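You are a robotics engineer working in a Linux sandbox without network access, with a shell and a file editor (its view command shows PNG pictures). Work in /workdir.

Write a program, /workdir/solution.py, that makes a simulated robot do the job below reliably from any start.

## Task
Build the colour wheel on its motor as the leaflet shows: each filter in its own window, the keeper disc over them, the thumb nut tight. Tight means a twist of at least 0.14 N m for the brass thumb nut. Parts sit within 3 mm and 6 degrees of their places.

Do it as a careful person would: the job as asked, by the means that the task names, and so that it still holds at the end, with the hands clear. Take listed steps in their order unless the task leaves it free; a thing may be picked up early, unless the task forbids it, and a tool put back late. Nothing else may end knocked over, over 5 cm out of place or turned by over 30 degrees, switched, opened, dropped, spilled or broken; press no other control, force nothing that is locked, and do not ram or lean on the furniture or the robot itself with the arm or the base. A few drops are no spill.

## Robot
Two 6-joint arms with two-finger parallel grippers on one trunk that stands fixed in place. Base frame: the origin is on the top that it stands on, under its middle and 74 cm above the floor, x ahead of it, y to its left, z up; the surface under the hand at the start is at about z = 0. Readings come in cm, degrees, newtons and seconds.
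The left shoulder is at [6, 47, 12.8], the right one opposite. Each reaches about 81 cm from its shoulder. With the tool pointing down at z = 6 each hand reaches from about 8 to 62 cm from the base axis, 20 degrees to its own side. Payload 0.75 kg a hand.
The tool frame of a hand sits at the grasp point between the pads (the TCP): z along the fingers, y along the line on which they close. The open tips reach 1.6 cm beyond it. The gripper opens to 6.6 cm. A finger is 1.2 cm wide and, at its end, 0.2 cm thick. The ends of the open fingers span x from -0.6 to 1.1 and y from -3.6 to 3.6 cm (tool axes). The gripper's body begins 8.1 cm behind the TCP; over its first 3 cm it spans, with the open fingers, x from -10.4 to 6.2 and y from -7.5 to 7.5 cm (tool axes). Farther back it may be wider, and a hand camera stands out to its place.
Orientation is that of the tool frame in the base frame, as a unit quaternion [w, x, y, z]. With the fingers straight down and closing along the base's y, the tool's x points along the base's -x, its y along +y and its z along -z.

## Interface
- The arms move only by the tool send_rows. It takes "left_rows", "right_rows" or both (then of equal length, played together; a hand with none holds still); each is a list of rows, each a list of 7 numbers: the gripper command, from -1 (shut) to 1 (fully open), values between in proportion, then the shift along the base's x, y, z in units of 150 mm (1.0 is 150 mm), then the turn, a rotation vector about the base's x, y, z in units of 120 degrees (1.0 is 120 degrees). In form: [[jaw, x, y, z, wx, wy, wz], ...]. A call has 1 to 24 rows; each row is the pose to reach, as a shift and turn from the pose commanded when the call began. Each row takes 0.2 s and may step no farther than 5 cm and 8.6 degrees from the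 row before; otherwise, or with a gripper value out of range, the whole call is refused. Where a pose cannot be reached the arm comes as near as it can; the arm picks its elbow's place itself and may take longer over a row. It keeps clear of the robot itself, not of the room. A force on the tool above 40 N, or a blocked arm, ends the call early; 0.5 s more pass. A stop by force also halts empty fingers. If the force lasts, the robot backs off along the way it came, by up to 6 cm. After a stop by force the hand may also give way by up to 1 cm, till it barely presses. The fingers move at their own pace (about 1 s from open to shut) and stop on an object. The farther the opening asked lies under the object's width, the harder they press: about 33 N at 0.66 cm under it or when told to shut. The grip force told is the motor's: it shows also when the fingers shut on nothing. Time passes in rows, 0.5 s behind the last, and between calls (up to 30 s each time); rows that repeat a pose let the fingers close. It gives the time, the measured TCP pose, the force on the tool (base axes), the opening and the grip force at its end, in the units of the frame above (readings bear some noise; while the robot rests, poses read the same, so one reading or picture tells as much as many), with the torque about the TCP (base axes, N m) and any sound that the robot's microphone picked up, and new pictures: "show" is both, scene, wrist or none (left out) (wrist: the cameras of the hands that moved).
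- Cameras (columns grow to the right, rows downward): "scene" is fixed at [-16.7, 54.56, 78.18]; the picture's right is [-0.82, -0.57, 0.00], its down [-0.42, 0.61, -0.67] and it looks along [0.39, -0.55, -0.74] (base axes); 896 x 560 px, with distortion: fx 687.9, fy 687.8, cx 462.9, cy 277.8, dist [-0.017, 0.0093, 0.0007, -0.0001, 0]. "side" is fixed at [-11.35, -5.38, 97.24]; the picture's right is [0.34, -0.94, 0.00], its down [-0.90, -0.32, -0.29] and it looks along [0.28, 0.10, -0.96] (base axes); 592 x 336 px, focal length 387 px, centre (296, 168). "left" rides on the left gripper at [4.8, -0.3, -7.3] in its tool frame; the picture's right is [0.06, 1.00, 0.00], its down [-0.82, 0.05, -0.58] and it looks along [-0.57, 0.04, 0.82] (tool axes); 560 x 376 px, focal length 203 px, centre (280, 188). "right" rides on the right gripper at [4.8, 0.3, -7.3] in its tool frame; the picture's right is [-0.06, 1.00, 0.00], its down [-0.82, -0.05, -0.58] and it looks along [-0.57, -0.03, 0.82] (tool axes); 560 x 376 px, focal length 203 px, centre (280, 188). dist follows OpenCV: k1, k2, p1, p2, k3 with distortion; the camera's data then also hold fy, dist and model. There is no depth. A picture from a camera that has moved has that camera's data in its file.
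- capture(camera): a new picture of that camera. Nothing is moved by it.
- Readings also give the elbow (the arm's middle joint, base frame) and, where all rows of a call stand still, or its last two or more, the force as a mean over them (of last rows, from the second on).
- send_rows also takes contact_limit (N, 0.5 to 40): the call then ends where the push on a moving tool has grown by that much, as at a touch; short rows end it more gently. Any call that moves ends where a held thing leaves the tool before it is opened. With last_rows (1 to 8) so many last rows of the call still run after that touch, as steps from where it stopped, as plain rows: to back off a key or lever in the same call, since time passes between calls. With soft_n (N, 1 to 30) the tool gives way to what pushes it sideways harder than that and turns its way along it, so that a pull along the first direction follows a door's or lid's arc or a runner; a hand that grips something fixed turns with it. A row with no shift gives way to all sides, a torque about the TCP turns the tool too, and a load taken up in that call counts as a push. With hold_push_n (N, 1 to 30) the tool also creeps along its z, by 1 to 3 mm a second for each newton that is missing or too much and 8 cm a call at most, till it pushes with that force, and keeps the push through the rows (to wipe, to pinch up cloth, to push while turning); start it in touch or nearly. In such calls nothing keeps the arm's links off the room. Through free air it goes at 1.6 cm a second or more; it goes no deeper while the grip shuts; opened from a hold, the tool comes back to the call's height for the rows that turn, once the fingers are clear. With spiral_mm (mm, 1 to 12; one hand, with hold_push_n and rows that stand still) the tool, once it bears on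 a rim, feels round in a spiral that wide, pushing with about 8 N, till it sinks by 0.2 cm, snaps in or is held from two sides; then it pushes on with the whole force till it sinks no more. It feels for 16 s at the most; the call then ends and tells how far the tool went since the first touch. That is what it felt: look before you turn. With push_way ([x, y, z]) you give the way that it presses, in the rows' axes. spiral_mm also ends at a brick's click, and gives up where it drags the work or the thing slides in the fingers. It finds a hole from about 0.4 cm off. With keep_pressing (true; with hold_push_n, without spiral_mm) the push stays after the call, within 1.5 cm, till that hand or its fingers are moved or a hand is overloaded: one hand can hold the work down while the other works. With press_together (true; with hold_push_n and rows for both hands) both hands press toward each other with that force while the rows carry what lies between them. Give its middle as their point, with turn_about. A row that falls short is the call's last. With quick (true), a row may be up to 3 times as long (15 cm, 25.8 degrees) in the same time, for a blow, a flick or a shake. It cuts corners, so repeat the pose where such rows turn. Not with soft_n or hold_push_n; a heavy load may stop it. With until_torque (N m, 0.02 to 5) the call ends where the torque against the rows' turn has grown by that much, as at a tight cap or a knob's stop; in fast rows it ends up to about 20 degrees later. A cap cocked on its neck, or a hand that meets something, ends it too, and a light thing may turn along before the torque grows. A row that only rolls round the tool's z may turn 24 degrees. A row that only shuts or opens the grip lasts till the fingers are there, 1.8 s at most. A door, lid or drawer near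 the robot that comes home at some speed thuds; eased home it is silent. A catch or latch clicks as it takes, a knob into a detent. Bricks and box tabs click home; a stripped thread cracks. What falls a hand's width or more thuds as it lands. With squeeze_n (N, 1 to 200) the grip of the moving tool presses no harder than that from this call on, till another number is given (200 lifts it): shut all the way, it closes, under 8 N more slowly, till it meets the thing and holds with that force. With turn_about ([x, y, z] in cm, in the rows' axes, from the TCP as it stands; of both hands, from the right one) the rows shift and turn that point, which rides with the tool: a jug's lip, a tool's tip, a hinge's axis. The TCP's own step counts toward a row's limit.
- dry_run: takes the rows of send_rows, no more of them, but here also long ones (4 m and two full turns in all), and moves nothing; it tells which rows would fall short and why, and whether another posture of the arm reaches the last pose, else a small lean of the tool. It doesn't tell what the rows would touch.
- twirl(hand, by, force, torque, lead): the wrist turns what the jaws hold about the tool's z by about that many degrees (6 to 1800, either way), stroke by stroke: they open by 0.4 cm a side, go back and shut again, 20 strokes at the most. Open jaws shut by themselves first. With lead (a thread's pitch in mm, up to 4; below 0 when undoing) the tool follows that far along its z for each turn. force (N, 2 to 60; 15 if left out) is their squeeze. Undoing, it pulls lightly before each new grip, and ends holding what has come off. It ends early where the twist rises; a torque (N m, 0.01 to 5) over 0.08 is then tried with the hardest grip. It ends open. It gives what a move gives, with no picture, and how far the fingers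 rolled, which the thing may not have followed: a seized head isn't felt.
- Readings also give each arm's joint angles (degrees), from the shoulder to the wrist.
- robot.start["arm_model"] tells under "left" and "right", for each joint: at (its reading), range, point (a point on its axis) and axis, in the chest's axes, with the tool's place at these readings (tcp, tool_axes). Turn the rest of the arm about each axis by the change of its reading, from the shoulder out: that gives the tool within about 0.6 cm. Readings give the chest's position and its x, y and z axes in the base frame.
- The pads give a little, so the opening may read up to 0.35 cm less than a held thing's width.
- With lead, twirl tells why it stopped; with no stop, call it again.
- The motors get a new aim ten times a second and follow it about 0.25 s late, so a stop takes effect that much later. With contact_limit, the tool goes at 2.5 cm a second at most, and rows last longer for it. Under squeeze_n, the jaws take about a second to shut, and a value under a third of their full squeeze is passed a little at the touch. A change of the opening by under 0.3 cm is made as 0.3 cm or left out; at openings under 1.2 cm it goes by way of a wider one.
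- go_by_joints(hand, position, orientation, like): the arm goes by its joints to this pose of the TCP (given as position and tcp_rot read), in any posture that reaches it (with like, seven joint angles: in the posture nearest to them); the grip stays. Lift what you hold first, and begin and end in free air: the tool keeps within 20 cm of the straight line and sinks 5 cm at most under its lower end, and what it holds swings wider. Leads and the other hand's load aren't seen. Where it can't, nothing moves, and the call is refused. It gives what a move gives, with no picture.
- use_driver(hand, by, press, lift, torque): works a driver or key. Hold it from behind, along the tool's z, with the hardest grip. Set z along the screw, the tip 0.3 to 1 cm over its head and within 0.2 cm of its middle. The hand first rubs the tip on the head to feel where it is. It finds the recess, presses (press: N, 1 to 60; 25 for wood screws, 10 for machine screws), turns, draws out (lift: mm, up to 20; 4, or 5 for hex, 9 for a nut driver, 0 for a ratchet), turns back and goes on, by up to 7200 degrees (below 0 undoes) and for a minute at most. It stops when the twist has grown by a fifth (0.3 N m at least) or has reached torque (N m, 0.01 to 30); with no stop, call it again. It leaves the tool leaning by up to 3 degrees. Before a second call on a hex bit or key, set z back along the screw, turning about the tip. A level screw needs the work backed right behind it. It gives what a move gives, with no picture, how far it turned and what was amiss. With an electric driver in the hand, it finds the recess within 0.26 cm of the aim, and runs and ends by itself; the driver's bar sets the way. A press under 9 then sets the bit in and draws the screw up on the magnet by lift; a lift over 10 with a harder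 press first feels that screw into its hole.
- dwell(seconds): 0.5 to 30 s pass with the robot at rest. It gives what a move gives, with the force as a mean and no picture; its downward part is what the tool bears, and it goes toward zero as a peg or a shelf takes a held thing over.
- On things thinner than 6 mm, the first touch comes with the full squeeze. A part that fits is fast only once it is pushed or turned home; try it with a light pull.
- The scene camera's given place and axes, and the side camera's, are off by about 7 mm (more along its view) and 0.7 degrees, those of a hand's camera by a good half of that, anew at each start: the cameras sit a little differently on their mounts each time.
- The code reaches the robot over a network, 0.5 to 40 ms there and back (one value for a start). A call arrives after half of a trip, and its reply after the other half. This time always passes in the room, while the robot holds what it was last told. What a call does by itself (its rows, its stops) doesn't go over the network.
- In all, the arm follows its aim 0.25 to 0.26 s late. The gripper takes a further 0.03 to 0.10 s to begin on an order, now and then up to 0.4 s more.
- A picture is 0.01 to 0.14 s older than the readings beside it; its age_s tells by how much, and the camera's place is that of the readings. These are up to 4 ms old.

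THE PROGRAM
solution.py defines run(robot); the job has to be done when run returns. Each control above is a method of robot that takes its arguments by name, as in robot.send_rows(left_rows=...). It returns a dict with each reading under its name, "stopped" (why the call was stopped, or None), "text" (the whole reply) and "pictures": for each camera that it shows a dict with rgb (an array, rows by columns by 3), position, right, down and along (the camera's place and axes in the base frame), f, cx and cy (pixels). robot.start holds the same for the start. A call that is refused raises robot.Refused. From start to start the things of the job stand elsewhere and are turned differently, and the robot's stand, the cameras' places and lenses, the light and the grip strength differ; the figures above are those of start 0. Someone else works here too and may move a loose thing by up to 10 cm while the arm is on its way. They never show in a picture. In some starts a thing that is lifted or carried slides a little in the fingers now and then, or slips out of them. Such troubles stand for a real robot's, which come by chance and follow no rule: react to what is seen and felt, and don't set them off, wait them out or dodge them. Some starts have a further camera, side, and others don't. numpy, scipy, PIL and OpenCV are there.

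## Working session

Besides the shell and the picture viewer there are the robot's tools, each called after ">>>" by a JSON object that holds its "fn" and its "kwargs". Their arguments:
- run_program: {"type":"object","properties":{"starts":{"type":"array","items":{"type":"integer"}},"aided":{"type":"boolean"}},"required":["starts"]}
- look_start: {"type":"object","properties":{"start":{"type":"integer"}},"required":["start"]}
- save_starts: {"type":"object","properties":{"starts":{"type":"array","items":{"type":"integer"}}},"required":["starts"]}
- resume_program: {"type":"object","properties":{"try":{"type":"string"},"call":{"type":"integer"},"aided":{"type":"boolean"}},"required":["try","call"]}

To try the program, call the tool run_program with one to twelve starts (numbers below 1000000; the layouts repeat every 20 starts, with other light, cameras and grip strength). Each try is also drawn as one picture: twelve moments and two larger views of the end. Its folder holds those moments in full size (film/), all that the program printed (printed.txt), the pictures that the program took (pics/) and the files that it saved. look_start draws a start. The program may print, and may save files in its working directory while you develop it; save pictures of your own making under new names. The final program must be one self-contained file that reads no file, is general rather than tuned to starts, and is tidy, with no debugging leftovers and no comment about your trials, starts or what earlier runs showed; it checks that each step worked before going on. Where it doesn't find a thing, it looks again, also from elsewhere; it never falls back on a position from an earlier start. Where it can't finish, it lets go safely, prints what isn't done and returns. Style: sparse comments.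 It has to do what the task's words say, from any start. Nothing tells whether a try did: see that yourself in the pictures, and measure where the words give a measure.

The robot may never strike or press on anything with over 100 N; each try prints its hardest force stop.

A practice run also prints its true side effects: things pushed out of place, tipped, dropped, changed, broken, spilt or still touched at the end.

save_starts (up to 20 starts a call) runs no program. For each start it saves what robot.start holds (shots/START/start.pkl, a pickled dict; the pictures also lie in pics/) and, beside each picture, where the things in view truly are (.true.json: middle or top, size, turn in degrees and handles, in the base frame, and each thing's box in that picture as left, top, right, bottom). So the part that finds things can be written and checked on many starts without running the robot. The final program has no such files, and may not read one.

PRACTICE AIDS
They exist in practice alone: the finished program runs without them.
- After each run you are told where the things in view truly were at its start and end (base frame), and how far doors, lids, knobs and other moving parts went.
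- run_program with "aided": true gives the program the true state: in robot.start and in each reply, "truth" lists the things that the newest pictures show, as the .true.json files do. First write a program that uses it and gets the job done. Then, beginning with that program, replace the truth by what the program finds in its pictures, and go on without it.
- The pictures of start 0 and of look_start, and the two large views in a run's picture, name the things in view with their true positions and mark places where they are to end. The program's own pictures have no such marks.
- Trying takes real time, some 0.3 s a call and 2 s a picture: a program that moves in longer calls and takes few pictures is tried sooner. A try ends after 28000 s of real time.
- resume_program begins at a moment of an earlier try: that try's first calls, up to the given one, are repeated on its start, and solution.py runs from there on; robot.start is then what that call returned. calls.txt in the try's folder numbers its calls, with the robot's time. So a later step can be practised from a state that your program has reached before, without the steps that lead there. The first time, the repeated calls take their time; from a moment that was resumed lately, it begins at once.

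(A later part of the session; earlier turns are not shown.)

```bash
cd /workdir; cat dev/src/a_geo.py dev/src/b_view.py
```

```text
"""Builds the colour wheel: wheel on the motor, eight filters, keeper disc, thumb nut.

Lengths are in cm. Each arm is first calibrated against the motor plate with its hand
camera. Every part is then measured before the grasp, in the hand, and in its place.
"""
from collections import namedtuple
from contextlib import suppress
from functools import cached_property

import cv2
import numpy as np
from scipy.ndimage import gaussian_filter, label
from scipy.optimize import least_squares
from scipy.spatial.transform import Rotation

inv, norm = np.linalg.inv, np.linalg.norm
DOWN = np.diag([-1., 1., -1.])


class Trouble(Exception):
    """A step did not work."""


def note(what, **things):
    pass


# ---------------------------------------------------------------- geometry

def turn(vector):
    return cv2.Rodrigues(np.asarray(vector, float))[0]


def yawed(degrees):
    c, s = np.cos(np.radians(degrees)), np.sin(np.radians(degrees))
    return np.array([[c, -s, 0], [s, c, 0], [0, 0, 1]])


def tipped(bearing, degrees):
    """Rotation that leans the z axis toward that bearing."""
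    return turn(yawed(bearing) @ (0, np.radians(degrees), 0))


def frame(position=(0, 0, 0), rotation=np.eye(3)):
    pose = np.eye(4)
    pose[:3, :3], pose[:3, 3] = rotation, position
    return pose


def flat(x, y, yaw=0., z=0.):
    return frame((x, y, z), yawed(yaw))


def nudge(x):
    return frame(x[:3], turn(x[3:]))


def raised(pose, height):
    return frame((0, 0, height)) @ pose


def about(pose, point, rotation):
    """The pose turned about one of its own points."""
    return pose @ frame(point, rotation) @ inv(frame(point))


def unit(vectors):
    return vectors / (norm(vectors, axis=-1, keepdims=True) + 1e-12)


def apply(pose, points):
    return np.asarray(points, float) @ pose[:3, :3].T + pose[:3, 3]


def carry(poses, points):
    return np.einsum('nij,pj->npi', poses[:, :3, :3], points) + poses[:, None, :3, 3]


def gap(a, b):
    """Shift and rotation vector that lead from pose b to pose a."""
    return np.r_[a[:3, 3] - b[:3, 3], Rotation.from_matrix(a[:3, :3] @ b[:3, :3].T).as_rotvec()]


def wrap(degrees):
    return (degrees + 180) % 360 - 180


def heading(pose):
    return np.degrees(np.arctan2(-pose[..., 0, 1], pose[..., 1, 1]))


def tilt(pose):
    return np.degrees(np.arccos(np.clip(pose[..., 2, 2], -1, 1)))


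def upright(pose, z=0.):
    return flat(pose[0, 3], pose[1, 3], heading(pose), z)


def tool_axes(yaw, lean):
    """Fingers down; a positive lean swings them away from the camera's side."""
    return yawed(yaw) @ DOWN @ turn([0, -np.radians(lean), 0])


def ring(radius, z, count, centre=(0, 0), span=180):
    """Edge samples are rows of a point and its tangent."""
    a = np.radians(span * ((2 * np.arange(count) + 1) / count - 1))
    c, s = np.cos(a), np.sin(a)
    return np.c_[centre[0] + radius * c, centre[1] + radius * s, z + 0 * a, -s, c, 0 * a]


def line(a, b, count):
    a, b = np.asarray(a, float), np.asarray(b, float)
    t = (np.arange(count)[:, None] + .5) / count
    return np.c_[a + (b - a) * t, np.tile((b - a) / norm(b - a), (count, 1))]


def outline(corners, count):
    return np.vstack([line(a, b, count) for a, b in zip(corners, np.roll(corners, -1, 0))])


# ---------------------------------------------------------------- the things

# solids: coaxial cylinders (radius, bottom, top); grip: radius and top of what the pads take
Shape = namedtuple('Shape', 'edges solids grip')

# Counter-clockwise from the wheel's mark, and in the order of the leaflet's steps.
WINDOWS = ('red', 'green', 'blue', 'yellow', 'purple', 'orange', 'teal', 'pink')
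FILTER_STEPS = ('yellow', 'blue', 'green', 'red', 'pink', 'teal', 'orange', 'purple')
HUES = dict(red=1, orange=27, nut=43, yellow=56, green=130, teal=179, blue=228, purple=272, pink=322)

COLLAR_TOP, FLAT_TOP, SHAFT_TOP, THREAD_LEAD = 4.6, 5.8, 9.4, .125
DISC_TOP, HUB_TOP, PLUG, KEEPER_TOP, NUT_TOP = .78, 2.0, .6, 1.4, 1.5
SEAT_HEIGHTS = dict(wheel=COLLAR_TOP, keeper=COLLAR_TOP + HUB_TOP, nut=COLLAR_TOP + HUB_TOP + KEEPER_TOP)
POST_MARK = (-8.35, 0, 4.91)


def window_centre(colour):
    return yawed(40 * (WINDOWS.index(colour) + 1))[:2, :2] @ (-5.6, 0)


PLATE = Shape(
    np.vstack([outline([(-9, -8.5, .8), (9, -8.5, .8), (9, 8.5, .8), (-9, 8.5, .8)], 28)]
              + [ring(.365, .97, 10, (x, y)) for x in (-7.5, 7.5) for y in (-7, 7)]),
    [(3., .9, COLLAR_TOP), (.7, COLLAR_TOP, SHAFT_TOP)], None)
BLANK_WHEEL = Shape(
    np.vstack([ring(7.55, DISC_TOP, 90), ring(1.67, HUB_TOP, 36)]),
    [(7.55, 0, DISC_TOP), (1.67, DISC_TOP, HUB_TOP)], (1.67, HUB_TOP))
WHEEL = BLANK_WHEEL._replace(edges=np.vstack(
    [BLANK_WHEEL.edges, ring(.9, DISC_TOP, 18, (-5.6, 0)), ring(.67, HUB_TOP, 12, span=125),
     line((-.44, -.4, HUB_TOP), (-.44, .4, HUB_TOP), 4)]
    + [ring(1.33, DISC_TOP, 18, window_centre(c)) for c in WINDOWS]))
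FILTER = Shape(
    np.vstack([ring(1.6, 1.8, 56), ring(1.6, PLUG, 56), ring(1.19, 1.8, 28), ring(1.2, 0, 40)]),
    [(1.6, PLUG, 1.8), (1.2, 0, PLUG)], (1.6, 1.8))
KEEPER = Shape(
    np.vstack([ring(4.45, .16, 60), ring(1.39, KEEPER_TOP, 32), ring(.41, KEEPER_TOP, 16)]),
    [(4.45, 0, .16), (1.39, .16, KEEPER_TOP)], (1.39, KEEPER_TOP))
NUT = Shape(
    np.vstack([ring(1.27, NUT_TOP, 40), ring(.43, NUT_TOP, 24), ring(1.3, .33, 40),
               ring(1., 0, 32), ring(.43, 0, 24)]),
    [(1.27, .33, NUT_TOP), (1., 0, .33)], (1.27, NUT_TOP))


def on_leaflet(left, up):
    """A point of the leaflet's board, which leans back from its front edge."""
    return np.array([.5 * up, left, .866 * up])


LEAFLET = Shape(outline([on_leaflet(21, .8), on_leaflet(21, 30.7), on_leaflet(-21, 30.7), on_leaflet(-21, .8)], 40),
                [], None)
LEAFLET_SPOTS = [(name, on_leaflet(left, up)) for name, left, up in (
    ('red', -17.1, 4.9), ('green', -18.2, 6.7), ('blue', -17.9, 8.7), ('yellow', -16.2, 10),
    ('purple', -14.2, 10.1), ('orange', -12.6, 8.7), ('teal', -12.2, 6.7), ('pink', -13.3, 4.9),
    ('orange', 8.8, 7), ('yellow', 1.2, 7), ('nut', 4.9, 8.3))]
SHAPES = dict(wheel=WHEEL, keeper=KEEPER, nut=NUT, **{c: FILTER for c in WINDOWS})


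def solids_of(shape, pose, margin=0.):
    return [(pose, r + margin, low - margin, top + margin) for r, low, top in shape.solids]


def finger_corners(width, heights):
    """Camera-side outer and far-side inner edge of the +y finger at heights over its tip."""
    h = np.asarray(heights, float)[:, None]
    return ((.83, width / 2 + .184, 1.6) + h * (.201, .437, -1),
            (-.126, width / 2, 1.6) + h * (-.365, .101, -1))


def finger_edges(width):
    outer, inner = finger_corners(width, (.15, 3, 5))
    edges = np.vstack([line(outer[0], outer[1], 14), line(inner[0], inner[2], 16),
                       line((.69, width / 2, 1.6), (.02, width / 2, 1.6), 5)])
    return np.vstack([edges, edges * (1, -1, 1, 1, -1, 1)])


# ---------------------------------------------------------------- pictures

Fit = namedtuple('Fit', 'pose share count hits')


def camera_pose(picture):
    axes = np.array([picture['right'], picture['down'], picture['along']]).T
    return frame(picture['position'], Rotation.from_matrix(axes).as_matrix())


def directions(image):
    """Directions of the edges, as complex numbers with the angle doubled."""
    slope = cv2.Sobel(image, -1, 1, 0) + 1j * cv2.Sobel(image, -1, 0, 1)
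    doubled = (slope ** 2).mean(2) / 64
    return doubled / (np.abs(doubled) + 3.)


class View:
    """A picture together with the pose of its camera."""

    def __init__(self, picture, pose):
        self.rgb, self.pose = picture['rgb'], pose
        self.focal = np.array([picture['f'], picture.get('fy', picture['f'])])
        self.centre = np.array([picture['cx'], picture['cy']]) - .5
        self.dist = picture.get('dist')
        self.soft = cv2.GaussianBlur(16 * np.sqrt(self.rgb.astype(np.float32) + 4), (0, 0), .7)
        self.free = np.zeros(self.rgb.shape[:2], np.uint8)
        self.free[3:-3, 3:-3] = 1
        self.whole, self.jaws = self.free.copy(), None

    def project(self, points):
        local = (points - self.pose[:3, 3]) @ self.pose[:3, :3]
        u = np.clip(local[..., :2] / np.maximum(local[..., 2:], 1e-3), -8, 8)
        if self.dist is not None:
            k1, k2, p1, p2, k3 = self.dist[:5]
            x, y = u[..., :1], u[..., 1:]
            r2 = np.minimum(x * x + y * y, 1.)
            u = u * (1 + r2 * (k1 + r2 * (k2 + r2 * k3)) + 2 * (p1 * y + p2 * x)) + r2 * (p2, p1)
        return u * self.focal + self.centre

    def cover(self, pixels, grow=0):
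        hull = cv2.convexHull(np.round(pixels).astype(np.int32))
        cv2.fillConvexPoly(self.free, hull, 0)
        if grow:
            cv2.polylines(self.free, [hull], True, 0, 2 * grow)

    def cover_fingers(self, tool, width):
        self.jaws = inv(tool), width / 2 + .1
        rows, columns = self.free.shape
        outer, inner = finger_corners(width, (0, 3.8, 7))
        for side in (1, -1):
            corners = np.vstack([outer[:2], inner, (.83, width / 2, 1.6)]) * (1, side, 1)
            pixels = self.project(apply(tool, corners))
            border = columns * (side + 1) / 2
            self.cover(pixels, 3)
            self.cover(np.vstack([pixels[1:5], (border, pixels[1, 1] - 8), (border, rows)]), 3)

    @cached_property
    def hsv(self):
        """Hue, saturation and value, with the grey of the scene taken as neutral."""
        rgb = cv2.GaussianBlur(self.rgb.astype(np.float32), (0, 0), .7)
        top, low = rgb.max(2), rgb.min(2)
        grey = (self.free > 0) & (low > .7 * top) & (low > 35) & (top < 245)
        white = np.median(rgb[grey] / top[grey, None], 0) if grey.sum() > 500 else 1
        return cv2.cvtColor(np.float32(rgb / white), cv2.COLOR_RGB2HSV)

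    def tint(self, name):
        """How much each pixel has the colour of that part."""
        hue, saturation, value = np.moveaxis(self.hsv, 2, 0)
        others = np.min([np.abs(wrap(hue - h)) for other, h in HUES.items()
                         if other != name and {other, name} != {'nut', 'yellow'}], 0)
        off = np.abs(wrap(hue - HUES[name]))
        return np.float32(np.clip((others - off) / 8 + .5, 0, 1) * np.clip((26 - off) / 10, 0, 1)
                          * np.clip((saturation - .2) / .15, 0, 1) * np.clip((value - 25) / 20, 0, 1))

    def sample(self, image, pixels):
        pixels = pixels.astype(np.float32)
        return cv2.remap(image, pixels[..., 0], pixels[..., 1], cv2.INTER_LINEAR)

    def frames(self, points):
        """Whether points lie in the picture and clear of the fingers."""
        pixels = self.project(points)[None]
        clear = self.sample(self.free, pixels)[0] > 0
        if self.jaws:
            between = np.abs(apply(self.jaws[0], points)[:, 1]) < self.jaws[1]
            clear |= between & (self.sample(self.whole, pixels)[0] > 0)
        return clear

    def sees(self, points, solids):
        clear = np.ones(len(points), bool)
        for pose, radius, low, top in solids:
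            start = apply(inv(pose), points)
            ray = apply(inv(pose), self.pose[:3, 3]) - start
            ends = np.sort((np.array([low + .02, top - .02]) - start[:, 2:]) / (ray[:, 2:] + 1e-9))
            first, last = np.clip(ends, 0, 1).T
            nearest = -(start[:, :2] * ray[:, :2]).sum(1) / ((ray[:, :2] ** 2).sum(1) + 1e-9)
            miss = norm(start[:, :2] + np.clip(nearest, first, last)[:, None] * ray[:, :2], axis=1)
            clear &= (last <= first) | (miss > radius - .01)
        return clear

    def trace(self, edges, pose):
        """Pixels and directions of edge samples."""
        pixels = self.project(apply(pose, edges[:, :3]))
        return pixels, unit(self.project(apply(pose, edges[:, :3] + .01 * edges[:, 3:])) - pixels)

    def seek(self, pixels, normals, reach):
        """Offset and strength of the best edge along each normal."""
        steps = np.arange(-reach - 1, reach + 1.01, .5)
        spots = pixels[:, None] + normals[:, None] * steps[:, None]
        along = normals[:, None, ::-1] * (1, -1)
        profile = sum(self.sample(self.soft, spots + k * along) for k in (-1, 0, 1)) / 3
        slope = np.sqrt(((profile[:, 2:] - profile[:, :-2]) ** 2).mean(2))
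        before, at, after, steps = slope[:, :-2], slope[:, 1:-1], slope[:, 2:], steps[2:-2]
        peaks = at * ((at >= before) & (at >= after))
        best = np.arange(len(at)), np.argmax(peaks * np.exp(-.5 * (steps / reach) ** 2), 1)
        bend = np.minimum(before[best] - 2 * at[best] + after[best], -1e-6)
        return steps[best[1]] + .25 * np.clip((before[best] - after[best]) / bend, -2, 2), peaks[best]

    def measure(self, shape, pose, reach, blockers):
        """Visible samples of a shape, their offsets in pixels, and how these follow the pose."""
        points = apply(pose, shape.edges[:, :3])
        seen = np.flatnonzero(self.frames(points) & self.sees(points, solids_of(shape, pose) + list(blockers)))
        if not len(seen):
            return seen, np.zeros(0), np.zeros(0), np.zeros((0, 6))
        pixels, along = self.trace(shape.edges[seen], pose)
        points, normals = shape.edges[seen, :3], along[:, ::-1] * (1, -1)
        moved = [self.project(apply(pose @ nudge(1e-4 * e), points)) - pixels for e in np.eye(6)]
        return (seen, *self.seek(pixels, normals, reach), (np.array(moved) * normals).sum(2).T / 1e-4)


def fit(sightings, pose, spread, reaches, blockers=()):
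    """Refines a pose on the edges in (view, shape) pairs; spread is its prior in cm and degrees."""
    start = pose
    prior = np.r_[spread[:3], np.radians(spread[3:])] ** -2.
    for reach in reaches:
        parts = [view.measure(shape, pose, reach, blockers) for view, shape in sightings]
        seen, offsets, strength, slopes = (np.concatenate(p) for p in zip(*parts))
        drift = gap(inv(start) @ pose, np.eye(4))
        scale = max(.4, reach / 4)
        trust = np.clip((strength - 1.5) / 6, 0, 1) / (1.5 * scale) ** 2
        x = np.zeros(6)
        for widen in (4, 2, 1, 1, 1):
            weighted = slopes.T * trust / (1 + ((offsets - slopes @ x) / (scale * widen)) ** 2)
            x = np.linalg.solve(weighted @ slopes + np.diag(prior), weighted @ offsets - prior * drift)
        pose = pose @ nudge(x)
    hits = (np.abs(offsets - slopes @ x) < .7) & (strength > 2.5)
    return Fit(pose, hits.sum() / max(len(seen), 1), hits.sum(), seen[hits])


def merit(found):
    return found.count * found.share


def best_fit(sightings, starts, spread, reaches=(4, 3, 2), blockers=()):
    """Rings within rings mislead a fit, so it is begun from several poses."""
    best = max((fit(sightings, start, spread, reaches, blockers) for start in starts), key=merit)
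    return fit(sightings, best.pose, spread, (2, 2), blockers)


def around(pose, shift):
    return [pose] + [frame(yawed(a) @ (shift, 0, 0)) @ pose for a in range(0, 360, 60)]


def fit_plate(view, guess):
    return fit([(view, PLATE)], guess, (2, 2, 2, 4, 4, 4), (12, 9, 6, 4, 3, 2, 2))


def scan(views, shape, places, poses, cell):
    """For each pose about the origin, the score and pose at the place where the edges agree best."""
    scores, middle = np.zeros((len(poses), len(places))), frame(places.mean(0))
    for view in views:
        blur = .45 * cell * view.focal[0] / norm(view.pose[:3, 3] - middle[:3, 3])
        field = gaussian_filter(directions(view.soft) * view.free, blur)
        field = np.float32(np.dstack([field.real, field.imag]))
        for score, pose in zip(scores, poses):
            edges = shape.edges[view.sees(apply(middle @ pose, shape.edges[:, :3]), solids_of(shape, middle @ pose))]
            edges = edges[np.linspace(0, len(edges) - 1, 36).astype(int)]
            phases = (view.trace(edges, middle @ pose)[1] @ (1, 1j)) ** 2
            found = view.sample(field, view.project(places[:, None] + apply(pose, edges[:, :3])))
            score -= (found[..., 0] @ phases.real + found[..., 1] @ phases.imag) / len(edges) / len(views)
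    return [(score.max(), frame(places[score.argmax()]) @ pose) for score, pose in zip(scores, poses)]


class Chart:
    """A level grid of places, on which shapes and colours are sought in a set of views."""

    def __init__(self, views, centre, half, cell):
        self.views, self.centre, self.cell = views, np.array(centre[:2], float), cell
        self.counts = np.ceil(np.broadcast_to(half, 2) / cell).astype(int)

    def places(self, z, border=0):
        x, y = (np.arange(-n - border, n + border + 1) * self.cell for n in self.counts)
        x, y = np.meshgrid(x + self.centre[0], y + self.centre[1])
        return np.dstack([x, y, z + 0 * x])

    def merge(self, z, border, layer):
        """Mean of a layer over the views, on the plane at height z; near views count more."""
        places, total, weights = self.places(z, border), 0, .05
        for view in self.views:
            pixels, ray = view.project(places), view.pose[:3, 3] - places
            detail = view.focal[0] * ray[..., 2] / (ray ** 2).sum(2)
            weight = cv2.erode(view.sample(view.free, pixels), np.ones((3, 3))) * np.clip(detail / 4, 0, 1) ** 2
            total, weights = total + layer(view, pixels) * weight, weights + weight
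        return total / weights

    def colour(self, name, z, border):
        return np.float32(self.merge(z, border, lambda view, pixels: view.sample(view.tint(name), pixels)))

    def edges(self, z, border, blur):
        def layer(view, pixels):
            size = self.cell * view.focal[0] / norm(view.pose[:3, 3] - (*self.centre, z))
            return directions(view.sample(cv2.GaussianBlur(view.soft, (0, 0), max(.4 * size, .3)), pixels))

        return np.complex64(gaussian_filter(self.merge(z, border, layer), blur))

    def patch(self, field, point):
        """The field as read at this offset from each place."""
        columns, rows = 2 * self.counts + 1
        i, j = np.round(point[:2] / self.cell).astype(int) + (len(field) - rows) // 2
        return field[j:j + rows, i:i + columns]

    def match(self, shape, yaws=(0,), z=0., blur=.8):
        """Agreement of the edges with a shape, by yaw and place."""
        points, tangents = shape.edges[:, :3], shape.edges[:, 3] + 1j * shape.edges[:, 4]
        border = int(norm(points[:, :2], axis=1).max() / self.cell) + 2
        fields = {h: self.edges(z + h, border, blur) for h in np.unique(points[:, 2])}
        scores = []
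        for yaw in yaws:
            phases = np.complex64(tangents * np.exp(1j * np.radians(yaw))) ** -2
            scores.append(-sum((self.patch(fields[point[2]], yawed(yaw) @ point) * phase).real
                               for point, phase in zip(points, phases)))
        return np.array(scores) / len(points)

    def stain(self, name, z=0.):
        """How well a blob of that part's colour and size fits each place."""
        size, bare = (1.1, 1.75) if name == 'nut' else (1.5, 2.3)
        border = int((bare + .6) / self.cell) + 1
        radius = np.hypot(*np.mgrid[-border:border + 1, -border:border + 1]) * self.cell
        inner, outer = radius <= size, (radius >= bare) & (radius <= bare + .6)
        score = cv2.filter2D(self.colour(name, z + 1.15, border), -1, inner / inner.sum() - outer / outer.sum())
        return self.patch(score, np.zeros(2))[None]

    def spots(self, spots, yaws):
        """Agreement with a pattern of (colour, point) spots, by yaw and place."""
        border = int(max(norm(point[:2]) for _, point in spots) / self.cell) + 2
        fields = [gaussian_filter(self.colour(name, point[2], border), 1) for name, point in spots]
        return np.array([np.mean([self.patch(field, yawed(yaw) @ point) for field, (_, point) in zip(fields, spots)], 0)
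                         for yaw in yaws])

    def peaks(self, score, yaws=(0,), count=1, z=0.):
        """The best (score, pose) pairs that lie apart."""
        best, places, found = score.max(0), self.places(z), []
        for _ in range(count):
            j, i = np.unravel_index(best.argmax(), best.shape)
            found.append((best[j, i], frame(places[j, i], yawed(yaws[score[:, j, i].argmax()]))))
            best = np.where(norm(places - places[j, i], axis=2) < 2, -1, best)
        return found
```

```bash
cd /workdir; cat dev/src/c_arm.py dev/src/d_room.py
```

```text
# ---------------------------------------------------------------- arms

class Arm:
    """One arm, with a model that turns its readings into true poses."""

    JOINTS = [0, 1, 3, 4, 5, 6]
    # how far the joints trail their aims: by friction, and per N m of load by friction and sag
    FRICTION = np.radians([.15, .15, .44, .23, .22, .17])
    LOAD_FRICTION = np.radians([0, .095, 0, 0, 0, 0])
    SAG = np.radians([0, -.16, -.13, 0, 0, 0])
    # joint offsets, sag per N m, base pose, camera pose
    SPREAD = np.r_[[.04] * 6, [.008] * 6, 3., 3., .3, [.008] * 3, [.08] * 3, [.005] * 3]
    REACH = 58.6

    def __init__(self, robot, name):
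        self.robot, self.name = robot, name
        start, model = robot.start, robot.start['arm_model'][name]
        chest = frame(start['chest position'], np.array(start['chest axes']).T)
        self.zero = np.radians(model['at'])[self.JOINTS]
        self.points = apply(chest, np.array(model['point'])[self.JOINTS])
        axes = np.array(model['axis'])[self.JOINTS] @ chest[:3, :3].T
        self.axes = axes / norm(axes, axis=1)[:, None]
        self.twists = np.zeros((6, 4, 4))
        for twist, axis, point in zip(self.twists, self.axes, self.points):
            twist[:3, :3], twist[:3, 3] = np.cross(np.eye(3), axis), np.cross(point, axis)
        self.home = chest @ frame(model['tcp'], Rotation.from_matrix(np.array(model['tool_axes']).T).as_matrix())
        self.shoulder = self.points[1]
        self.upper_length, self.fore_length, self.wrist_length = norm(
            np.diff([*self.points[[1, 2, 4]], self.home[:3, 3]], axis=0), axis=1)
        self.roll_sense = -np.sign(self.axes[5] @ self.home[:3, 2])
        self.errors, self.sightings, self.mount = np.zeros(24), [], np.eye(4)
        self.slack, self.droop, self.jaw = np.zeros(6), np.zeros(6), 1.
        self.read(start)
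        upright_hand = frame(rotation=tool_axes(heading(self.reading), 0))
        self.add_droop(gap(upright_hand, self.command(self.q))[3:].clip(-.03, .03))

    def chain(self, q):
        """Nominal tool pose, Jacobian and joint points."""
        d = (q - self.zero)[:, None, None]
        links = np.eye(4) + np.sin(d) * self.twists + (1 - np.cos(d)) * self.twists @ self.twists
        for i in range(1, 6):
            links[i] = links[i - 1] @ links[i]
        axes = np.einsum('ijk,ik->ij', links[:, :3, :3], self.axes)
        points = np.einsum('ijk,ik->ij', links[:, :3, :3], self.points) + links[:, :3, 3]
        tool = links[5] @ self.home
        return tool, np.vstack([np.cross(axes, tool[:3, 3] - points).T, axes.T]), points

    def weight(self, q):
        """Rough torque of the arm's own weight on each joint."""
        tool, jacobian, points = self.chain(q)
        masses = np.array([0, .8, .35, .4, .12, .6])
        centres = np.vstack([(points[:5] + points[1:]) / 2, apply(tool, (-1, 0, -9))])
        levers = np.triu(masses * np.ones((6, 1)))[..., None] * (centres - points[:, None])
        return (np.cross(levers.sum(1), (0, 0, -.098)) * jacobian[3:].T).sum(1)

    def true(self, q, errors=None, weight=None):
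        errors = self.errors if errors is None else errors
        weight = self.weight(q) if weight is None else weight
        tool, jacobian, _ = self.chain(q + errors[:6] + errors[6:12] * weight)
        return frame(self.points[1]) @ nudge(errors[12:18]) @ frame(-self.points[1]) @ tool, jacobian

    def solve(self, pose, q):
        for _ in range(12):
            tool, jacobian = self.true(q)
            miss = gap(pose, tool)
            if norm(miss[:3]) + 20 * norm(miss[3:]) < .003:
                break
            change = np.linalg.solve(jacobian.T @ jacobian + 1e-5 * np.eye(6), jacobian.T @ miss)
            q = q + change / max(1, np.abs(change).max() / .3)
            q[2] = max(q[2], .12)
        return q

    def read(self, reply):
        w, x, y, z = reply[self.name + '_tcp_rot']
        self.reading = frame(reply[self.name + '_position'], Rotation.from_quat([x, y, z, w]).as_matrix())
        self.width = reply[self.name + '_width']
        self.torque = -self.reading[:3, 2] @ reply[self.name + '_ft_torque']
        q = np.radians(reply[self.name + '_joint angles'])[self.JOINTS]
        tool, jacobian, _ = self.chain(q)
        trust = np.repeat([1 / .007, 1 / .0006], 3) ** 2
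        self.q = q + np.linalg.solve(jacobian.T * trust @ jacobian + np.eye(6) / .0005 ** 2,
                                     jacobian.T * trust @ gap(self.reading, tool))
        self.pose = self.true(self.q)[0]

    def camera(self, seen_from, tool, errors):
        return tool @ seen_from @ self.mount @ nudge(errors[18:])

    def look(self, cover=True):
        picture = self.robot.capture(camera=self.name)['pictures'][self.name]
        self.seen_from = inv(self.reading) @ camera_pose(picture)
        view = View(picture, self.camera(self.seen_from, self.pose, self.errors))
        if cover:
            view.cover_fingers(view.pose @ inv(self.seen_from @ self.mount), self.width)
        return view

    def learn(self, camera):
        """Fits the model to all true camera poses so far, of which this is the latest."""
        self.sightings.append((self.q, self.weight(self.q), self.seen_from, camera))
        noise = np.repeat([.04, .002], 3)

        def misses(x):
            errors = x * self.SPREAD
            terms = [x]
            for q, weight, seen_from, measured in self.sightings:
                expected = self.camera(seen_from, self.true(q, errors, weight)[0], errors)
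                miss = gap(expected @ inv(seen_from), measured @ inv(seen_from)) / noise
                terms.append(miss / (1 + miss @ miss / 25) ** .25)
            return np.concatenate(terms)

        self.errors = least_squares(misses, self.errors / self.SPREAD, method='lm', xtol=1e-3).x * self.SPREAD
        self.pose, self.shoulder = self.true(self.q)[0], self.points[1] + self.errors[12:15]

    def wrist(self, poses):
        return poses[..., :3, 3] - self.wrist_length * poses[..., :3, 2] - self.shoulder

    def twist(self, poses):
        """Heading of the hand from the arm's plane, in degrees."""
        wrist = self.wrist(poses)
        return wrap(heading(poses) - np.degrees(np.arctan2(wrist[..., 1], wrist[..., 0])))

    def stretch(self, poses):
        return norm(self.wrist(poses), axis=-1)

    def wrist_angles(self, poses):
        """Bend and roll of the wrist, in degrees."""
        out, stretch = unit(self.wrist(poses)), self.stretch(poses)[:, None]
        cos = np.clip((self.fore_length ** 2 + stretch ** 2 - self.upper_length ** 2)
                      / (2 * self.fore_length * stretch), -1, 1)
        forearm = cos * out - np.sqrt(1 - cos ** 2) * unit((0, 0, 1) - out[:, 2:] * out)
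        x, y, z = np.einsum('ni,nij->jn', forearm, poses[:, :3, :3])
        return np.degrees(np.arctan2(np.hypot(x, y), z)), np.degrees(np.arctan2(y, -x))

    def add_droop(self, rotation):
        """The hand hangs a little askew of its command; the wrist's aims allow for that."""
        self.droop[3:] += np.linalg.solve(self.chain(self.q)[1][3:, 3:], rotation)

    def friction(self, q):
        return self.FRICTION + self.LOAD_FRICTION * np.abs(self.weight(q))

    def command(self, aim):
        return self.chain(aim + self.SAG * self.weight(aim) + self.droop)[0]

    def send(self, aims, free=True, **options):
        """Commands the joint aims in turn; returns whether a rising torque ended that."""
        aims = list(aims)
        while aims:
            aim, rows = self.q + self.slack, []
            origin = pose = self.command(aim)
            while aims and len(rows) < 20:
                step = gap(self.command(aims[0]), pose)
                parts = np.ceil(max(norm(step[:3]) / 4.2, np.degrees(norm(step[3:])) / 7.6))
                aim = aim + (aims[0] - aim) / parts if parts > 1 else aims.pop(0)
                pose = self.command(aim)
                step = gap(pose, origin)
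                rows.append([self.jaw, *map(float, step[:3] / 15), *map(float, np.degrees(step[3:]) / 120)])
            reply = self.robot.send_rows(**{self.name + '_rows': rows}, **options)
            self.read(reply)
            if reply['stopped']:
                self.resume()
                if 'until_torque' in options and 'torque' in reply['stopped']:
                    return True
                raise Trouble(reply['stopped'])
            self.slack = aim - self.q
            if free:
                limit = 1.2 * self.friction(self.q)
                excess = self.slack - np.clip(self.slack, -limit, limit)
                self.slack -= excess
                self.add_droop(self.chain(self.q)[1][3:] @ excess)
        return False

    def resume(self):
        """After a stop the commanded pose is the measured one."""
        self.slack = -self.SAG * self.weight(self.q) - self.droop

    def drive(self, joints, free=True, rest=1, **options):
        """Runs through joint angles, each joint led by as much as its friction holds it back."""
        aims, q, lead = [], self.q, np.zeros(6)
        for goal in joints:
            full = np.sign(goal - q) * self.friction(goal)
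            lead = lead + (full - lead) * np.minimum(np.abs(goal - q) / .002, 1)
            aims.append(goal + lead)
            q = goal
        return self.send(aims + aims[-1:] * rest, free, **options)

    def follow(self, poses, **options):
        joints = [self.q]
        for pose in poses:
            joints.append(self.solve(pose, joints[-1]))
        return self.drive(joints[1:], **options)

    def straight(self, goal, pace=1.5, **options):
        step = gap(goal, self.pose)
        count = int(max(norm(step[:3]) / pace, np.degrees(norm(step[3:])) / 6)) + 1
        return self.follow([frame(self.pose[:3, 3] + t * step[:3], turn(t * step[3:]) @ self.pose[:3, :3])
                            for t in np.arange(1, count + 1) / count], **options)

    def settle(self, goal, within=.1, height=.15, tries=7):
        for _ in range(tries):
            miss = gap(goal, self.pose)
            level = abs(miss[2]) < height
            if norm(miss[:2]) < within and level and norm(miss[3:]) < .015:
                break
            self.drive([self.solve(raised(goal, -miss[2] * level), self.q)], rest=0)

    def steer(self, point, target):
        """Turns of waist, shoulder and wrist that bring a point of the tool to the target, and their levers."""
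        jacobian = self.true(self.q)[1]
        levers = (jacobian[:3] + np.cross(jacobian[3:].T, self.pose[:3, :3] @ point).T) * (1, 1, 0, 0, 1, 0)
        return np.linalg.pinv(levers) @ (target - apply(self.pose, point)), norm(levers, axis=0)

    def aim(self, point, target, within=.04):
        """Joints move in jerks, so as few as possible set the point where the shoulder alone leads on."""
        for count in range(16):
            turns, levers = self.steer(point, target)
            turns *= (np.abs(turns * levers) > within + .003 * count) * (1, 0, 0, 0, 1, 0)
            if not turns.any():
                break
            self.drive([self.q + turns], rest=0)

    def sink(self, point, target):
        turns, levers = self.steer(point, target)
        shares = np.linspace(0, 1, int(abs(turns[1] * levers[1]) / .2) + 2)[1:, None]
        self.drive(self.q + shares * turns * (0, 1, 0, 0, 0, 0), free=False)

    def relax(self):
        self.send([self.q], free=False)

    def screw(self, degrees, pace=7., **options):
        """Rolls the hand clockwise, and lets it sink as the nut does."""
        step = np.linalg.solve(self.chain(self.q)[1], (0, 0, -degrees * THREAD_LEAD / 360, 0, 0, 0))
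        step[5] -= self.roll_sense * np.radians(degrees)
        shares = np.linspace(0, 1, int(abs(degrees) / pace) + 2)[1:, None]
        return self.send(self.q + self.slack + shares * step, free=False, **options)

    def grip(self, width, **options):
        self.jaw = float(np.clip(width / 3.3 - 1, -1, 1))
        return self.send([self.q + self.slack] * 2, free=False, **options)


# ---------------------------------------------------------------- room and routes

def hand_points(width):
    """Points on the fingers, the camera and the gripper's body, in the tool frame."""
    outer, inner = finger_corners(width, (0, .4, .8, 1.4, 2.2, 3.2, 4.4, 5.6, 7, 8.4))
    back = np.c_[inner[:, 0], outer[:, 1:]]
    finger = np.vstack([outer, inner, back, (outer + back) / 2, (3 * back + outer) / 4])
    rim = outline([(-10.4, -7.5, 0), (6.2, -7.5, 0), (6.2, 7.5, 0), (-10.4, 7.5, 0)], 9)[:, :3]
    return np.vstack([finger, finger * (1, -1, 1), rim - (0, 0, 8.1), rim - (0, 0, 14),
                      [(x, y, -6) for x in (3, 6.5) for y in (-2.2, 0, 2.2)]])


def hull_points(shape):
    return np.vstack([ring(share * r, z, 8 + int(3 * r))[:, :3]
                      for r, low, top in shape.solids for share, z in ((1, low), (.6, low), (1, top))])


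class Room:
    """Where things are, and how far a hand keeps from them."""

    # centre of the top and radius of the trunk's pieces and the arms' bases, with a margin
    TRUNK = (((0, 0, 5), 7.8), ((0, 0, 12), 6.5), ((0, 0, 200), 4.8), ((6, 47, 16), 11), ((6, -47, 16), 11))

    def __init__(self):
        self.base, self.plate, self.leaflet = np.eye(4), None, None
        self.parts, self.mounted = {}, set()

    def anchor(self, left, right):
        """Places the trunk by the measured shoulders."""
        across = left - right
        self.base = flat(*(left + right)[:2] / 2, np.degrees(np.arctan2(-across[0], across[1]))) @ flat(-6, 0)

    def axle(self, z):
        """A level pose on the shaft, as near as the topmost mounted part tells."""
        for name in ('keeper', 'wheel'):
            if name in self.mounted:
                return flat(*apply(self.parts[name], (0, 0, 1))[:2], heading(self.parts[name]), z)
        return raised(self.plate, z)

    def seat(self, name):
        if name in WINDOWS:
            return self.parts['wheel'] @ frame((*window_centre(name), DISC_TOP - PLUG))
        return self.axle(SEAT_HEIGHTS[name])

    def sits(self, name, pose):
        miss = inv(self.seat(name)) @ pose
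        return (norm(miss[:2, 3]) < .3 and abs(miss[2, 3]) < .3 and tilt(miss) < 6
                and (name != 'wheel' or abs(heading(miss)) < 10))

    def blockers(self, skip):
        solids = [s for name, pose in self.parts.items() if name != skip for s in solids_of(SHAPES[name], pose, .1)]
        return solids + solids_of(PLATE, self.plate)[1:]

    def vacant(self, places, name):
        """Whether the part's middle could be at each of these places."""
        apart = [norm(places - apply(pose, (0, 0, 1)), axis=-1) > 1.8
                 for other, pose in self.parts.items() if other != name and other in HUES]
        return np.all([self.tall_clearance(places[..., None, :]) > .5] + apart, 0)

    def free_spots(self, name, shoulders):
        """Places on the table with room for the part, those nearest to both arms first."""
        spots, size = Chart([], (24, 0), (24, 30), 2).places(0).reshape(-1, 1, 3), SHAPES[name].solids[0][0]
        spots = spots[(self.low_clearance(spots, name) > size + 2.5) & (self.tall_clearance(spots) > size + 6)]
        return [frame(spot) for spot in spots[np.argsort(norm(spots - shoulders, axis=2).max(1)), 0]]

    def pillars(self, skip=None):
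        """The low things as pillars: centre of the top, radius, lean."""
        found = [(pose, (0, 0, top), r)
                 for name, pose in self.parts.items() if name != skip for r, _, top in SHAPES[name].solids]
        if self.plate is not None:
            found += [(self.plate, (0, 0, top), r) for r, _, top in PLATE.solids] + [(self.plate, POST_MARK, 1.)]
        return [(*apply(pose, top), r, *pose[:2, 2]) for pose, top, r in found]

    @staticmethod
    def distances(points, pillars):
        """Sideways and upward distance of each point from each pillar."""
        x, y, top, radius, lean_x, lean_y = np.reshape(pillars, (-1, 6)).T
        x, y = points[..., :1] - x, points[..., 1:2] - y
        return np.hypot(x, y) - radius, points[..., 2:] - top + lean_x * x + lean_y * y

    def low_clearance(self, points, skip=None):
        clear = np.maximum(*self.distances(points, self.pillars(skip))).min(-1, initial=9)
        if self.plate is not None:
            clear = np.minimum(clear, (np.abs(apply(inv(self.plate), points)) - (9, 8.5, .8)).max(-1))
        return clear.min(-1)

    def tall_clearance(self, points):
        trunk = [(*apply(self.base, top), r, 0, 0) for top, r in self.TRUNK]
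        clear = np.maximum(*self.distances(points, trunk)).min(-1)
        if self.leaflet is not None:
            x, y, z = np.moveaxis(apply(inv(self.leaflet), points), -1, 0)
            board = np.max([.5 * z - .866 * x + .1, np.abs(y) - 21, z - 26.6, x - 20], 0)
            clear = np.minimum(clear, board)
        return clear.min(-1)

    def strain(self, arm, poses, width, skip=None, rise=0):
        """How awkward each tool pose is; infinite if it, or that pose drawn back, is out of reach or hits something."""
        points = carry(poses, hand_points(width))
        low = np.minimum(self.low_clearance(points, skip), 2 * points[..., 2].min(-1))
        tall, stretch, (bend, roll) = self.tall_clearance(points), arm.stretch(poses), arm.wrist_angles(poses)
        cost = (6 * np.maximum(.9 - low, 0) ** 2 + .3 * np.maximum(3.5 - tall, 0) ** 2
                + .3 * np.maximum(stretch - 56, 0) ** 2 + .5 * (roll / 130) ** 4)
        fine = ((low > .05) & (tall > .5) & (stretch < arm.REACH) & (stretch > 20)
                & (bend > 22) & (bend < 118) & (np.abs(roll) < 158) & (np.abs(arm.twist(poses)) < 160))
        if rise and fine.any():
            fine[fine] = np.isfinite(self.strain(arm, backed(poses[fine], rise), width, skip))
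        return np.where(fine, cost, np.inf)

    def route(self, arm, goal, points, skip=None):
        """Tool poses to the goal: over the low things and around the tall ones."""
        start = arm.pose
        roll = arm.roll_sense * np.degrees(arm.q[5])
        twists = roll + wrap(arm.twist(start) - roll), arm.twist(goal)
        rests = [yawed(-heading(pose)) @ pose[:3, :3] for pose in (start, goal)]
        swing = Rotation.from_matrix(rests[1] @ rests[0].T).as_rotvec()
        detours = [(0, 0, 0)] + [yawed(a) @ (r, 0, 0) for r in (5, 10, 16) for a in range(0, 360, 45)]
        best = None
        for detour in detours:
            for begin, end in ((0, 1), (0, .5), (.5, 1), (.3, .7)):
                turning = max(abs(twists[1] - twists[0]), np.degrees(norm(swing))) / (end - begin)
                count = int(max((norm(gap(goal, start)[:3]) + 2 * norm(detour)) / 3, turning / 7)) + 2
                poses = np.tile(np.eye(4), (count + 1, 1, 1))
                for pose, t in zip(poses, np.linspace(0, 1, count + 1)):
                    s = np.clip((t - begin) / (end - begin), 0, 1)
                    pose[:3, 3] = start[:3, 3] + t * (goal - start)[:3, 3] + np.sin(np.pi * t) * np.array(detour)
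                    pose[:3, :3] = turn(s * swing) @ rests[0]
                    for _ in range(3):
                        more = wrap(twists[0] + s * (twists[1] - twists[0]) - arm.twist(pose))
                        pose[:3, :3] = yawed(more) @ pose[:3, :3]
                poses[:, 2, 3] += self.hurdles(poses, points, skip)
                tall = self.tall_clearance(carry(poses, points))
                flaw = (max(min(2.5, tall[0], tall[-1]) - tall.min(), 0)
                        + max(arm.stretch(poses).max() - max(arm.REACH + 1, arm.stretch(start)), 0))
                if best is None or flaw < best[0] - .1:
                    best = flaw, poses
                if flaw < .2:
                    return [*best[1], goal]
        return [*best[1], goal]

    def hurdles(self, poses, points, skip):
        """How far each pose has to rise to pass over the low things."""
        beside, above = self.distances(carry(poses, points), self.pillars(skip))
        need = np.where(beside < 1.5, 1.5 - above, 0).max((1, 2), initial=0)
        apart = norm(poses[:, None, :2, 3] - poses[:, :2, 3], axis=2)
        return np.maximum(need - .7 * np.maximum(apart - 3, 0), 0).max(1)


def grasp_pose(shape, place, yaw, lean):
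    """Tool pose with the pads' ends on the thing's grip; yaw and lean count from its axis."""
    axes = tipped(np.degrees(np.arctan2(place[1, 2], place[0, 2])), tilt(place)) @ tool_axes(yaw, lean)
    cos, sin = np.cos(np.radians(lean)), np.sin(np.radians(lean))
    height = shape.grip[1] - .6 + np.copysign(.45 * abs(cos) + .5 * abs(sin) - .3, cos)
    return frame(apply(place, (0, 0, height)) - axes @ (0 if shape is NUT else .3, 0, 1.15), axes)


def backed(poses, distance):
    """Tool poses drawn back upward, in the plane of the pads."""
    closing, poses = poses[..., :3, 1], poses.copy()
    poses[..., :3, 3] += distance * unit((0, 0, 1) - closing[..., 2:] * closing)
    return poses


def viewpoint(target, distance, yaw, lean):
    """Tool pose whose camera has the target in the clear upper half of its picture."""
    axes = tool_axes(yaw, lean)
    return frame(np.asarray(target) - axes @ (4.8 - .21 * distance, 0, distance - 7.3), axes)
```

```bash
cd /workdir; cat dev/src/e_station.py
```

```text
# ---------------------------------------------------------------- looking around

OPEN = 6.6
TABLE = (28, 0), (38, 52)


def leanings(limit, step):
    """Rotations that spread the z axis evenly, up to that far from upright."""
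    return [tipped(bearing, lean) for lean in np.arange(0, limit + 1, step) for bearing in
            np.linspace(0, 360, int(360 * np.sin(np.radians(lean)) / step) + 1, endpoint=False)]


class Station:
    """The two arms, and what their cameras make out."""

    def __init__(self, robot):
        self.room, self.views = Room(), []
        self.arms = [Arm(robot, 'left'), Arm(robot, 'right')]

    def travel(self, arm, goal, load=(), skip=None):
        for other in self.arms:
            if other is not arm and norm(other.pose[:2, 3] - other.shoulder[:2]) > 24:
                self.park(other)
        arm.follow(self.room.route(arm, goal, np.vstack([hand_points(arm.width), *load]), skip))

    def park(self, arm):
        side = np.sign(arm.shoulder[1])
        goal = frame((*arm.shoulder[:2] + (19, -6 * side), 20), tool_axes(-15 * side, 0))
        arm.follow(self.room.route(arm, goal, hand_points(arm.width)))

    def gaze(self, arm, target, distance, twists=(0, 45, -45, 90, -90), leans=(0, 12, 24)):
        """Views of a point: one, at the first twist and lean if that will do, or none."""
        target = np.array([*target, 0.][:3])
        outward = np.degrees(np.arctan2(*(target - arm.shoulder)[1::-1]))
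        options = np.array([(twist, lean, back) for twist in twists for lean in leans for back in range(0, 13, 2)])
        poses = np.array([viewpoint(target - back * yawed(outward)[:, 0], distance, outward + twist, lean)
                          for twist, lean, back in options])
        cost = self.room.strain(arm, poses, OPEN) + np.abs(options - options[0]) @ (.003, .04, .3)
        if not np.isfinite(cost.min()):
            return []
        self.travel(arm, poses[cost.argmin()])
        return [arm.look()]

    def circle(self, target, distance):
        """Views of a point from three sides."""
        arm = min(self.arms, key=lambda a: norm(target - a.shoulder) + .2 * norm(target - a.pose[:3, 3]))
        if arm.width < OPEN - .3:
            arm.grip(OPEN)
        return [view for twist in (-105, 0, 105) for view in
                self.gaze(arm, target, distance, twist + np.array([0, 20, -20, 45, -45]), (10, 0, 20, -10))]

    def sweep(self, arm, spots):
        """Views of the table at (radius, bearing toward the other arm) around an arm."""
        return [view for radius, bearing in spots for view in
                self.gaze(arm, (arm.shoulder + yawed(-np.sign(arm.shoulder[1]) * bearing) @ (radius, 0, 0))[:2], 32)]

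    @staticmethod
    def calibrate_fingers(arm):
        sightings = []
        for width in (3., OPEN):
            arm.grip(width)
            view = arm.look(cover=False)
            view.pose = frame(rotation=arm.seen_from[:3, :3])
            sightings.append((view, Shape(finger_edges(arm.width) - (*arm.seen_from[:3, 3], 0, 0, 0), [], None)))
        found = fit(sightings, np.eye(4), (.4, .4, .4, .4, .4, .4), (22, 16, 12, 8, 5, 3, 2, 2))
        note('fingers', sightings=sightings, found=found)
        if found.share > .6:
            arm.mount = inv(view.pose) @ inv(found.pose) @ view.pose

    def sight_plate(self, arm, view):
        plate, doubt = self.room.plate, 4 if arm.sightings else 9
        chart, yaws = Chart([view], plate[:2, 3], doubt, .3), heading(plate) + np.arange(-doubt, doubt + 1) * 2
        for _, guess in chart.peaks(chart.match(PLATE, yaws, blur=1.5), yaws, 3):
            found = fit_plate(view, guess)
            note('plate', sightings=[(view, PLATE)], found=found)
            if found.share > .65 and found.count > 60:
                view.pose = plate @ inv(found.pose) @ view.pose
                view.jaws = None
                arm.learn(view.pose)
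                self.views.append(view)
                return

    def find_plate(self, arm):
        yaws = np.arange(0, 180, 3)
        for spot in ((24, 0), (24, -14), (24, 14), (38, 0), (38, -20), (14, -20)):
            for view in self.gaze(arm, spot, 32, leans=(10, 20)):
                chart = Chart([view], spot, 20, .4)
                guesses = chart.peaks(chart.match(PLATE, yaws, blur=1.2), yaws, 3)
                found = max((fit_plate(view, guess @ flat(0, 0, yaw)) for _, guess in guesses for yaw in (0, 90)),
                            key=merit)
                note('find plate', sightings=[(view, PLATE)], found=found)
                if found.share > .8 and found.count > 90:
                    self.room.plate = upright(found.pose)
                    return self.sight_plate(arm, view)
        raise Trouble('the motor plate is not to be seen')

    def orient_plate(self, views):
        """The plate looks alike from both ends but for the red mark on its index post."""
        def redness(plate):
            return Chart(views, apply(plate, POST_MARK), .3, .1).colour('red', POST_MARK[2], 0).mean()

        note('marks', a=redness(self.room.plate), b=redness(self.room.plate @ flat(0, 0, 180)))
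        self.room.plate = max((self.room.plate @ flat(0, 0, yaw) for yaw in (0, 180)), key=redness)

    def calibrate(self, arm):
        for distance, twist, lean in ((30, 0, 20), (26, -75, 0), (22, -140, -10), (24, -40, 20), (24, 0, 0),
                                      (26, 75, 0), (22, 140, -10), (24, 40, 20), (21, 0, 8)):
            for view in self.gaze(arm, self.room.plate[:2, 3], distance, [twist], [lean]):
                self.sight_plate(arm, view)
        if len(arm.sightings) < 3:
            raise Trouble(f'the {arm.name} camera cannot make out the motor plate')

    def find_leaflet(self):
        chart, yaws = Chart(self.views, (40, 0), (36, 45), .5), np.arange(-90, 91, 2.5)
        score, guess = chart.peaks(chart.spots(LEAFLET_SPOTS, yaws), yaws)[0]
        if score > .35:
            found = fit([(view, LEAFLET) for view in self.views], guess, (1, 1, .1, .3, .3, 3), (6, 4, 3, 2, 2))
            self.room.leaflet = upright(found.pose)
        note('leaflet', score=score, at=guess[:2, 3])

    def traces(self, views, name):
        """(score, pose) of the likeliest places of a part that stands on the table, the best first."""
        shape, chart, found = SHAPES[name], Chart(views, *TABLE, .3), []
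        yaws = np.arange(0, 40, 8) if name == 'wheel' else (0,)
        free = self.room.vacant(chart.places(1), name) & (self.room.low_clearance(chart.places(0)[..., None, :]) > -.1)
        coarse = chart.stain(name) if name in HUES else chart.match(shape, yaws)
        for _, guess in chart.peaks(coarse * free, yaws, 3):
            fine = Chart(views, guess[:2, 3], 1, .1)
            turns = heading(guess) + np.add.outer(np.arange(0, 360, 40), np.arange(-6, 7, 2)).ravel()
            turns = turns if name == 'wheel' else yaws
            score = fine.match(shape, turns)
            found += fine.peaks((score + fine.stain(name)) / 2 - .12 if name in HUES else score, turns)
        found.sort(key=lambda trace: -trace[0])
        note('seek ' + name, scores=[f[0] for f in found], at=found[0][1][:2, 3], yaw=heading(found[0][1]))
        return found

    def survey(self):
        for arm in self.arms:
            self.park(arm)
            self.calibrate_fingers(arm)
        self.find_plate(self.arms[1])
        for arm in self.arms[::-1]:
            self.calibrate(arm)
            self.find_leaflet()
            self.views += self.sweep(arm, ((46, 40), (42, 15), (26, 35), (28, 90)))
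        self.orient_plate(self.views)
        self.room.anchor(*(arm.shoulder for arm in self.arms))
        for name in ('wheel', *FILTER_STEPS, 'keeper', 'nut'):
            score, pose = self.traces(self.views, name)[0]
            if score > .36:
                self.room.parts[name] = pose

    def sight_wheel(self, views, blockers=()):
        """Measures the mounted wheel, which has play on the shaft and rocks on its collar."""
        room = self.room
        sightings, blockers = [(view, WHEEL) for view in views], room.blockers('wheel') + list(blockers)
        level = room.axle(COLLAR_TOP)
        found = best_fit(sightings, [level @ flat(0, 0, yaw) for yaw in (0, -3, 3)],
                         (.15, .15, .04, .3, .3, 2), (7, 5, 3, 2), blockers)
        if found.share < .8:
            starts = [about(raised(level, .15), (0, 0, 1), tipped(bearing, 5)) for bearing in range(0, 360, 60)]
            rocked = best_fit(sightings, starts, (.15, .15, .08, 3, 3, 3), (9, 6, 4, 3, 2), blockers)
            found = rocked if merit(rocked) > 1.2 * merit(found) else found
        note('sight wheel', sightings=sightings, found=found, blockers=blockers)
        if found.share > .5 and found.count > 15:
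            room.parts['wheel'] = found.pose
            room.parts.update({name: room.seat(name) for name in room.mounted & set(WINDOWS)})

    def seated(self, views, name):
        """Whether the views show the part in its seat."""
        sightings, blockers = [(view, SHAPES[name]) for view in views], self.room.blockers(name)
        found = best_fit(sightings, around(self.room.seat(name), .15), (.2, .2, .1, 2, 2, 3), blockers=blockers)
        note('check ' + name, sightings=sightings, found=found, blockers=blockers, off=(inv(self.room.seat(name)) @ found.pose)[:3, 3])
        return found.share > .55 and found.count > 20 and self.room.sits(name, found.pose)

    def rummage(self, views, name, centre):
        """The best fit of a part that lies any way, and at any height, around that place."""
        shape = BLANK_WHEEL if name == 'wheel' else SHAPES[name]
        if name in HUES:
            chart = Chart(views, centre, 15, .3)
            stains = [chart.peaks(chart.stain(name, z) * self.room.vacant(chart.places(z + 1), name), z=z + 1)[0]
                      for z in np.arange(0, 10, .8)]
            centre = max(stains, key=lambda stain: stain[0])[1][:3, 3]
            half, cell, heights, rotations = 1.2, .24, centre[2] + np.arange(-1.5, 1.6, .5), leanings(180, 22.5)
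        else:
            half, cell, heights, rotations = 12, .5, np.arange(.8, 11), leanings(36, 12)
        places = np.reshape([Chart([], centre, half, cell).places(z) for z in heights], (-1, 3))
        guesses = scan(views, shape, places, [frame(rotation=r) @ frame((0, 0, -.8)) for r in rotations], cell)
        starts = [pose for _, pose in sorted(guesses, key=lambda guess: -guess[0])[:12]]
        blockers, spread = self.room.blockers(name), (.6, .6, .6, 12, 12, 5)
        found = best_fit([(view, shape) for view in views], starts, spread, (6, 4, 3, 2, 2), blockers)
        if name == 'wheel':
            starts = [found.pose @ flat(0, 0, yaw) for yaw in range(0, 360, 8)]
            found = best_fit([(view, WHEEL) for view in views], starts, (.3, .3, .3, 3, 3, 5), (5, 3, 2), blockers)
        note('rummage ' + name, sightings=[(view, SHAPES[name]) for view in views], found=found, blockers=blockers, all=True)
        return found

    def leads(self, name, last):
        """Places at which to look for a part."""
        if last is not None:
            yield np.array([*last[:2, 3], 1])
            yield apply(self.room.plate, (0, 0, 5))
        views = []
        for arm in self.arms[::-1]:
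            views += self.sweep(arm, ((50, 70), (46, 40), (42, 15), (26, 35), (28, 90), (44, 90)))
            yield from (apply(pose, (0, 0, 1)) for score, pose in self.traces(views, name) if score > .2)

    def search(self, name):
        for centre in self.leads(name, self.room.parts.pop(name, None)):
            for distance in (28, 21):
                views = self.circle(centre, distance)
                if not views:
                    break
                if 'wheel' in self.room.mounted and norm(centre[:2] - self.room.plate[:2, 3]) < 16:
                    self.sight_wheel(views)
                found = self.rummage(views, name, centre)
                if found.share > .58 and found.count > 90:
                    self.room.parts[name] = found.pose
                    return
                if found.share < .3:
                    break
                centre = apply(found.pose, (0, 0, .8))
        raise Trouble(f'the {name} is not to be seen')
```

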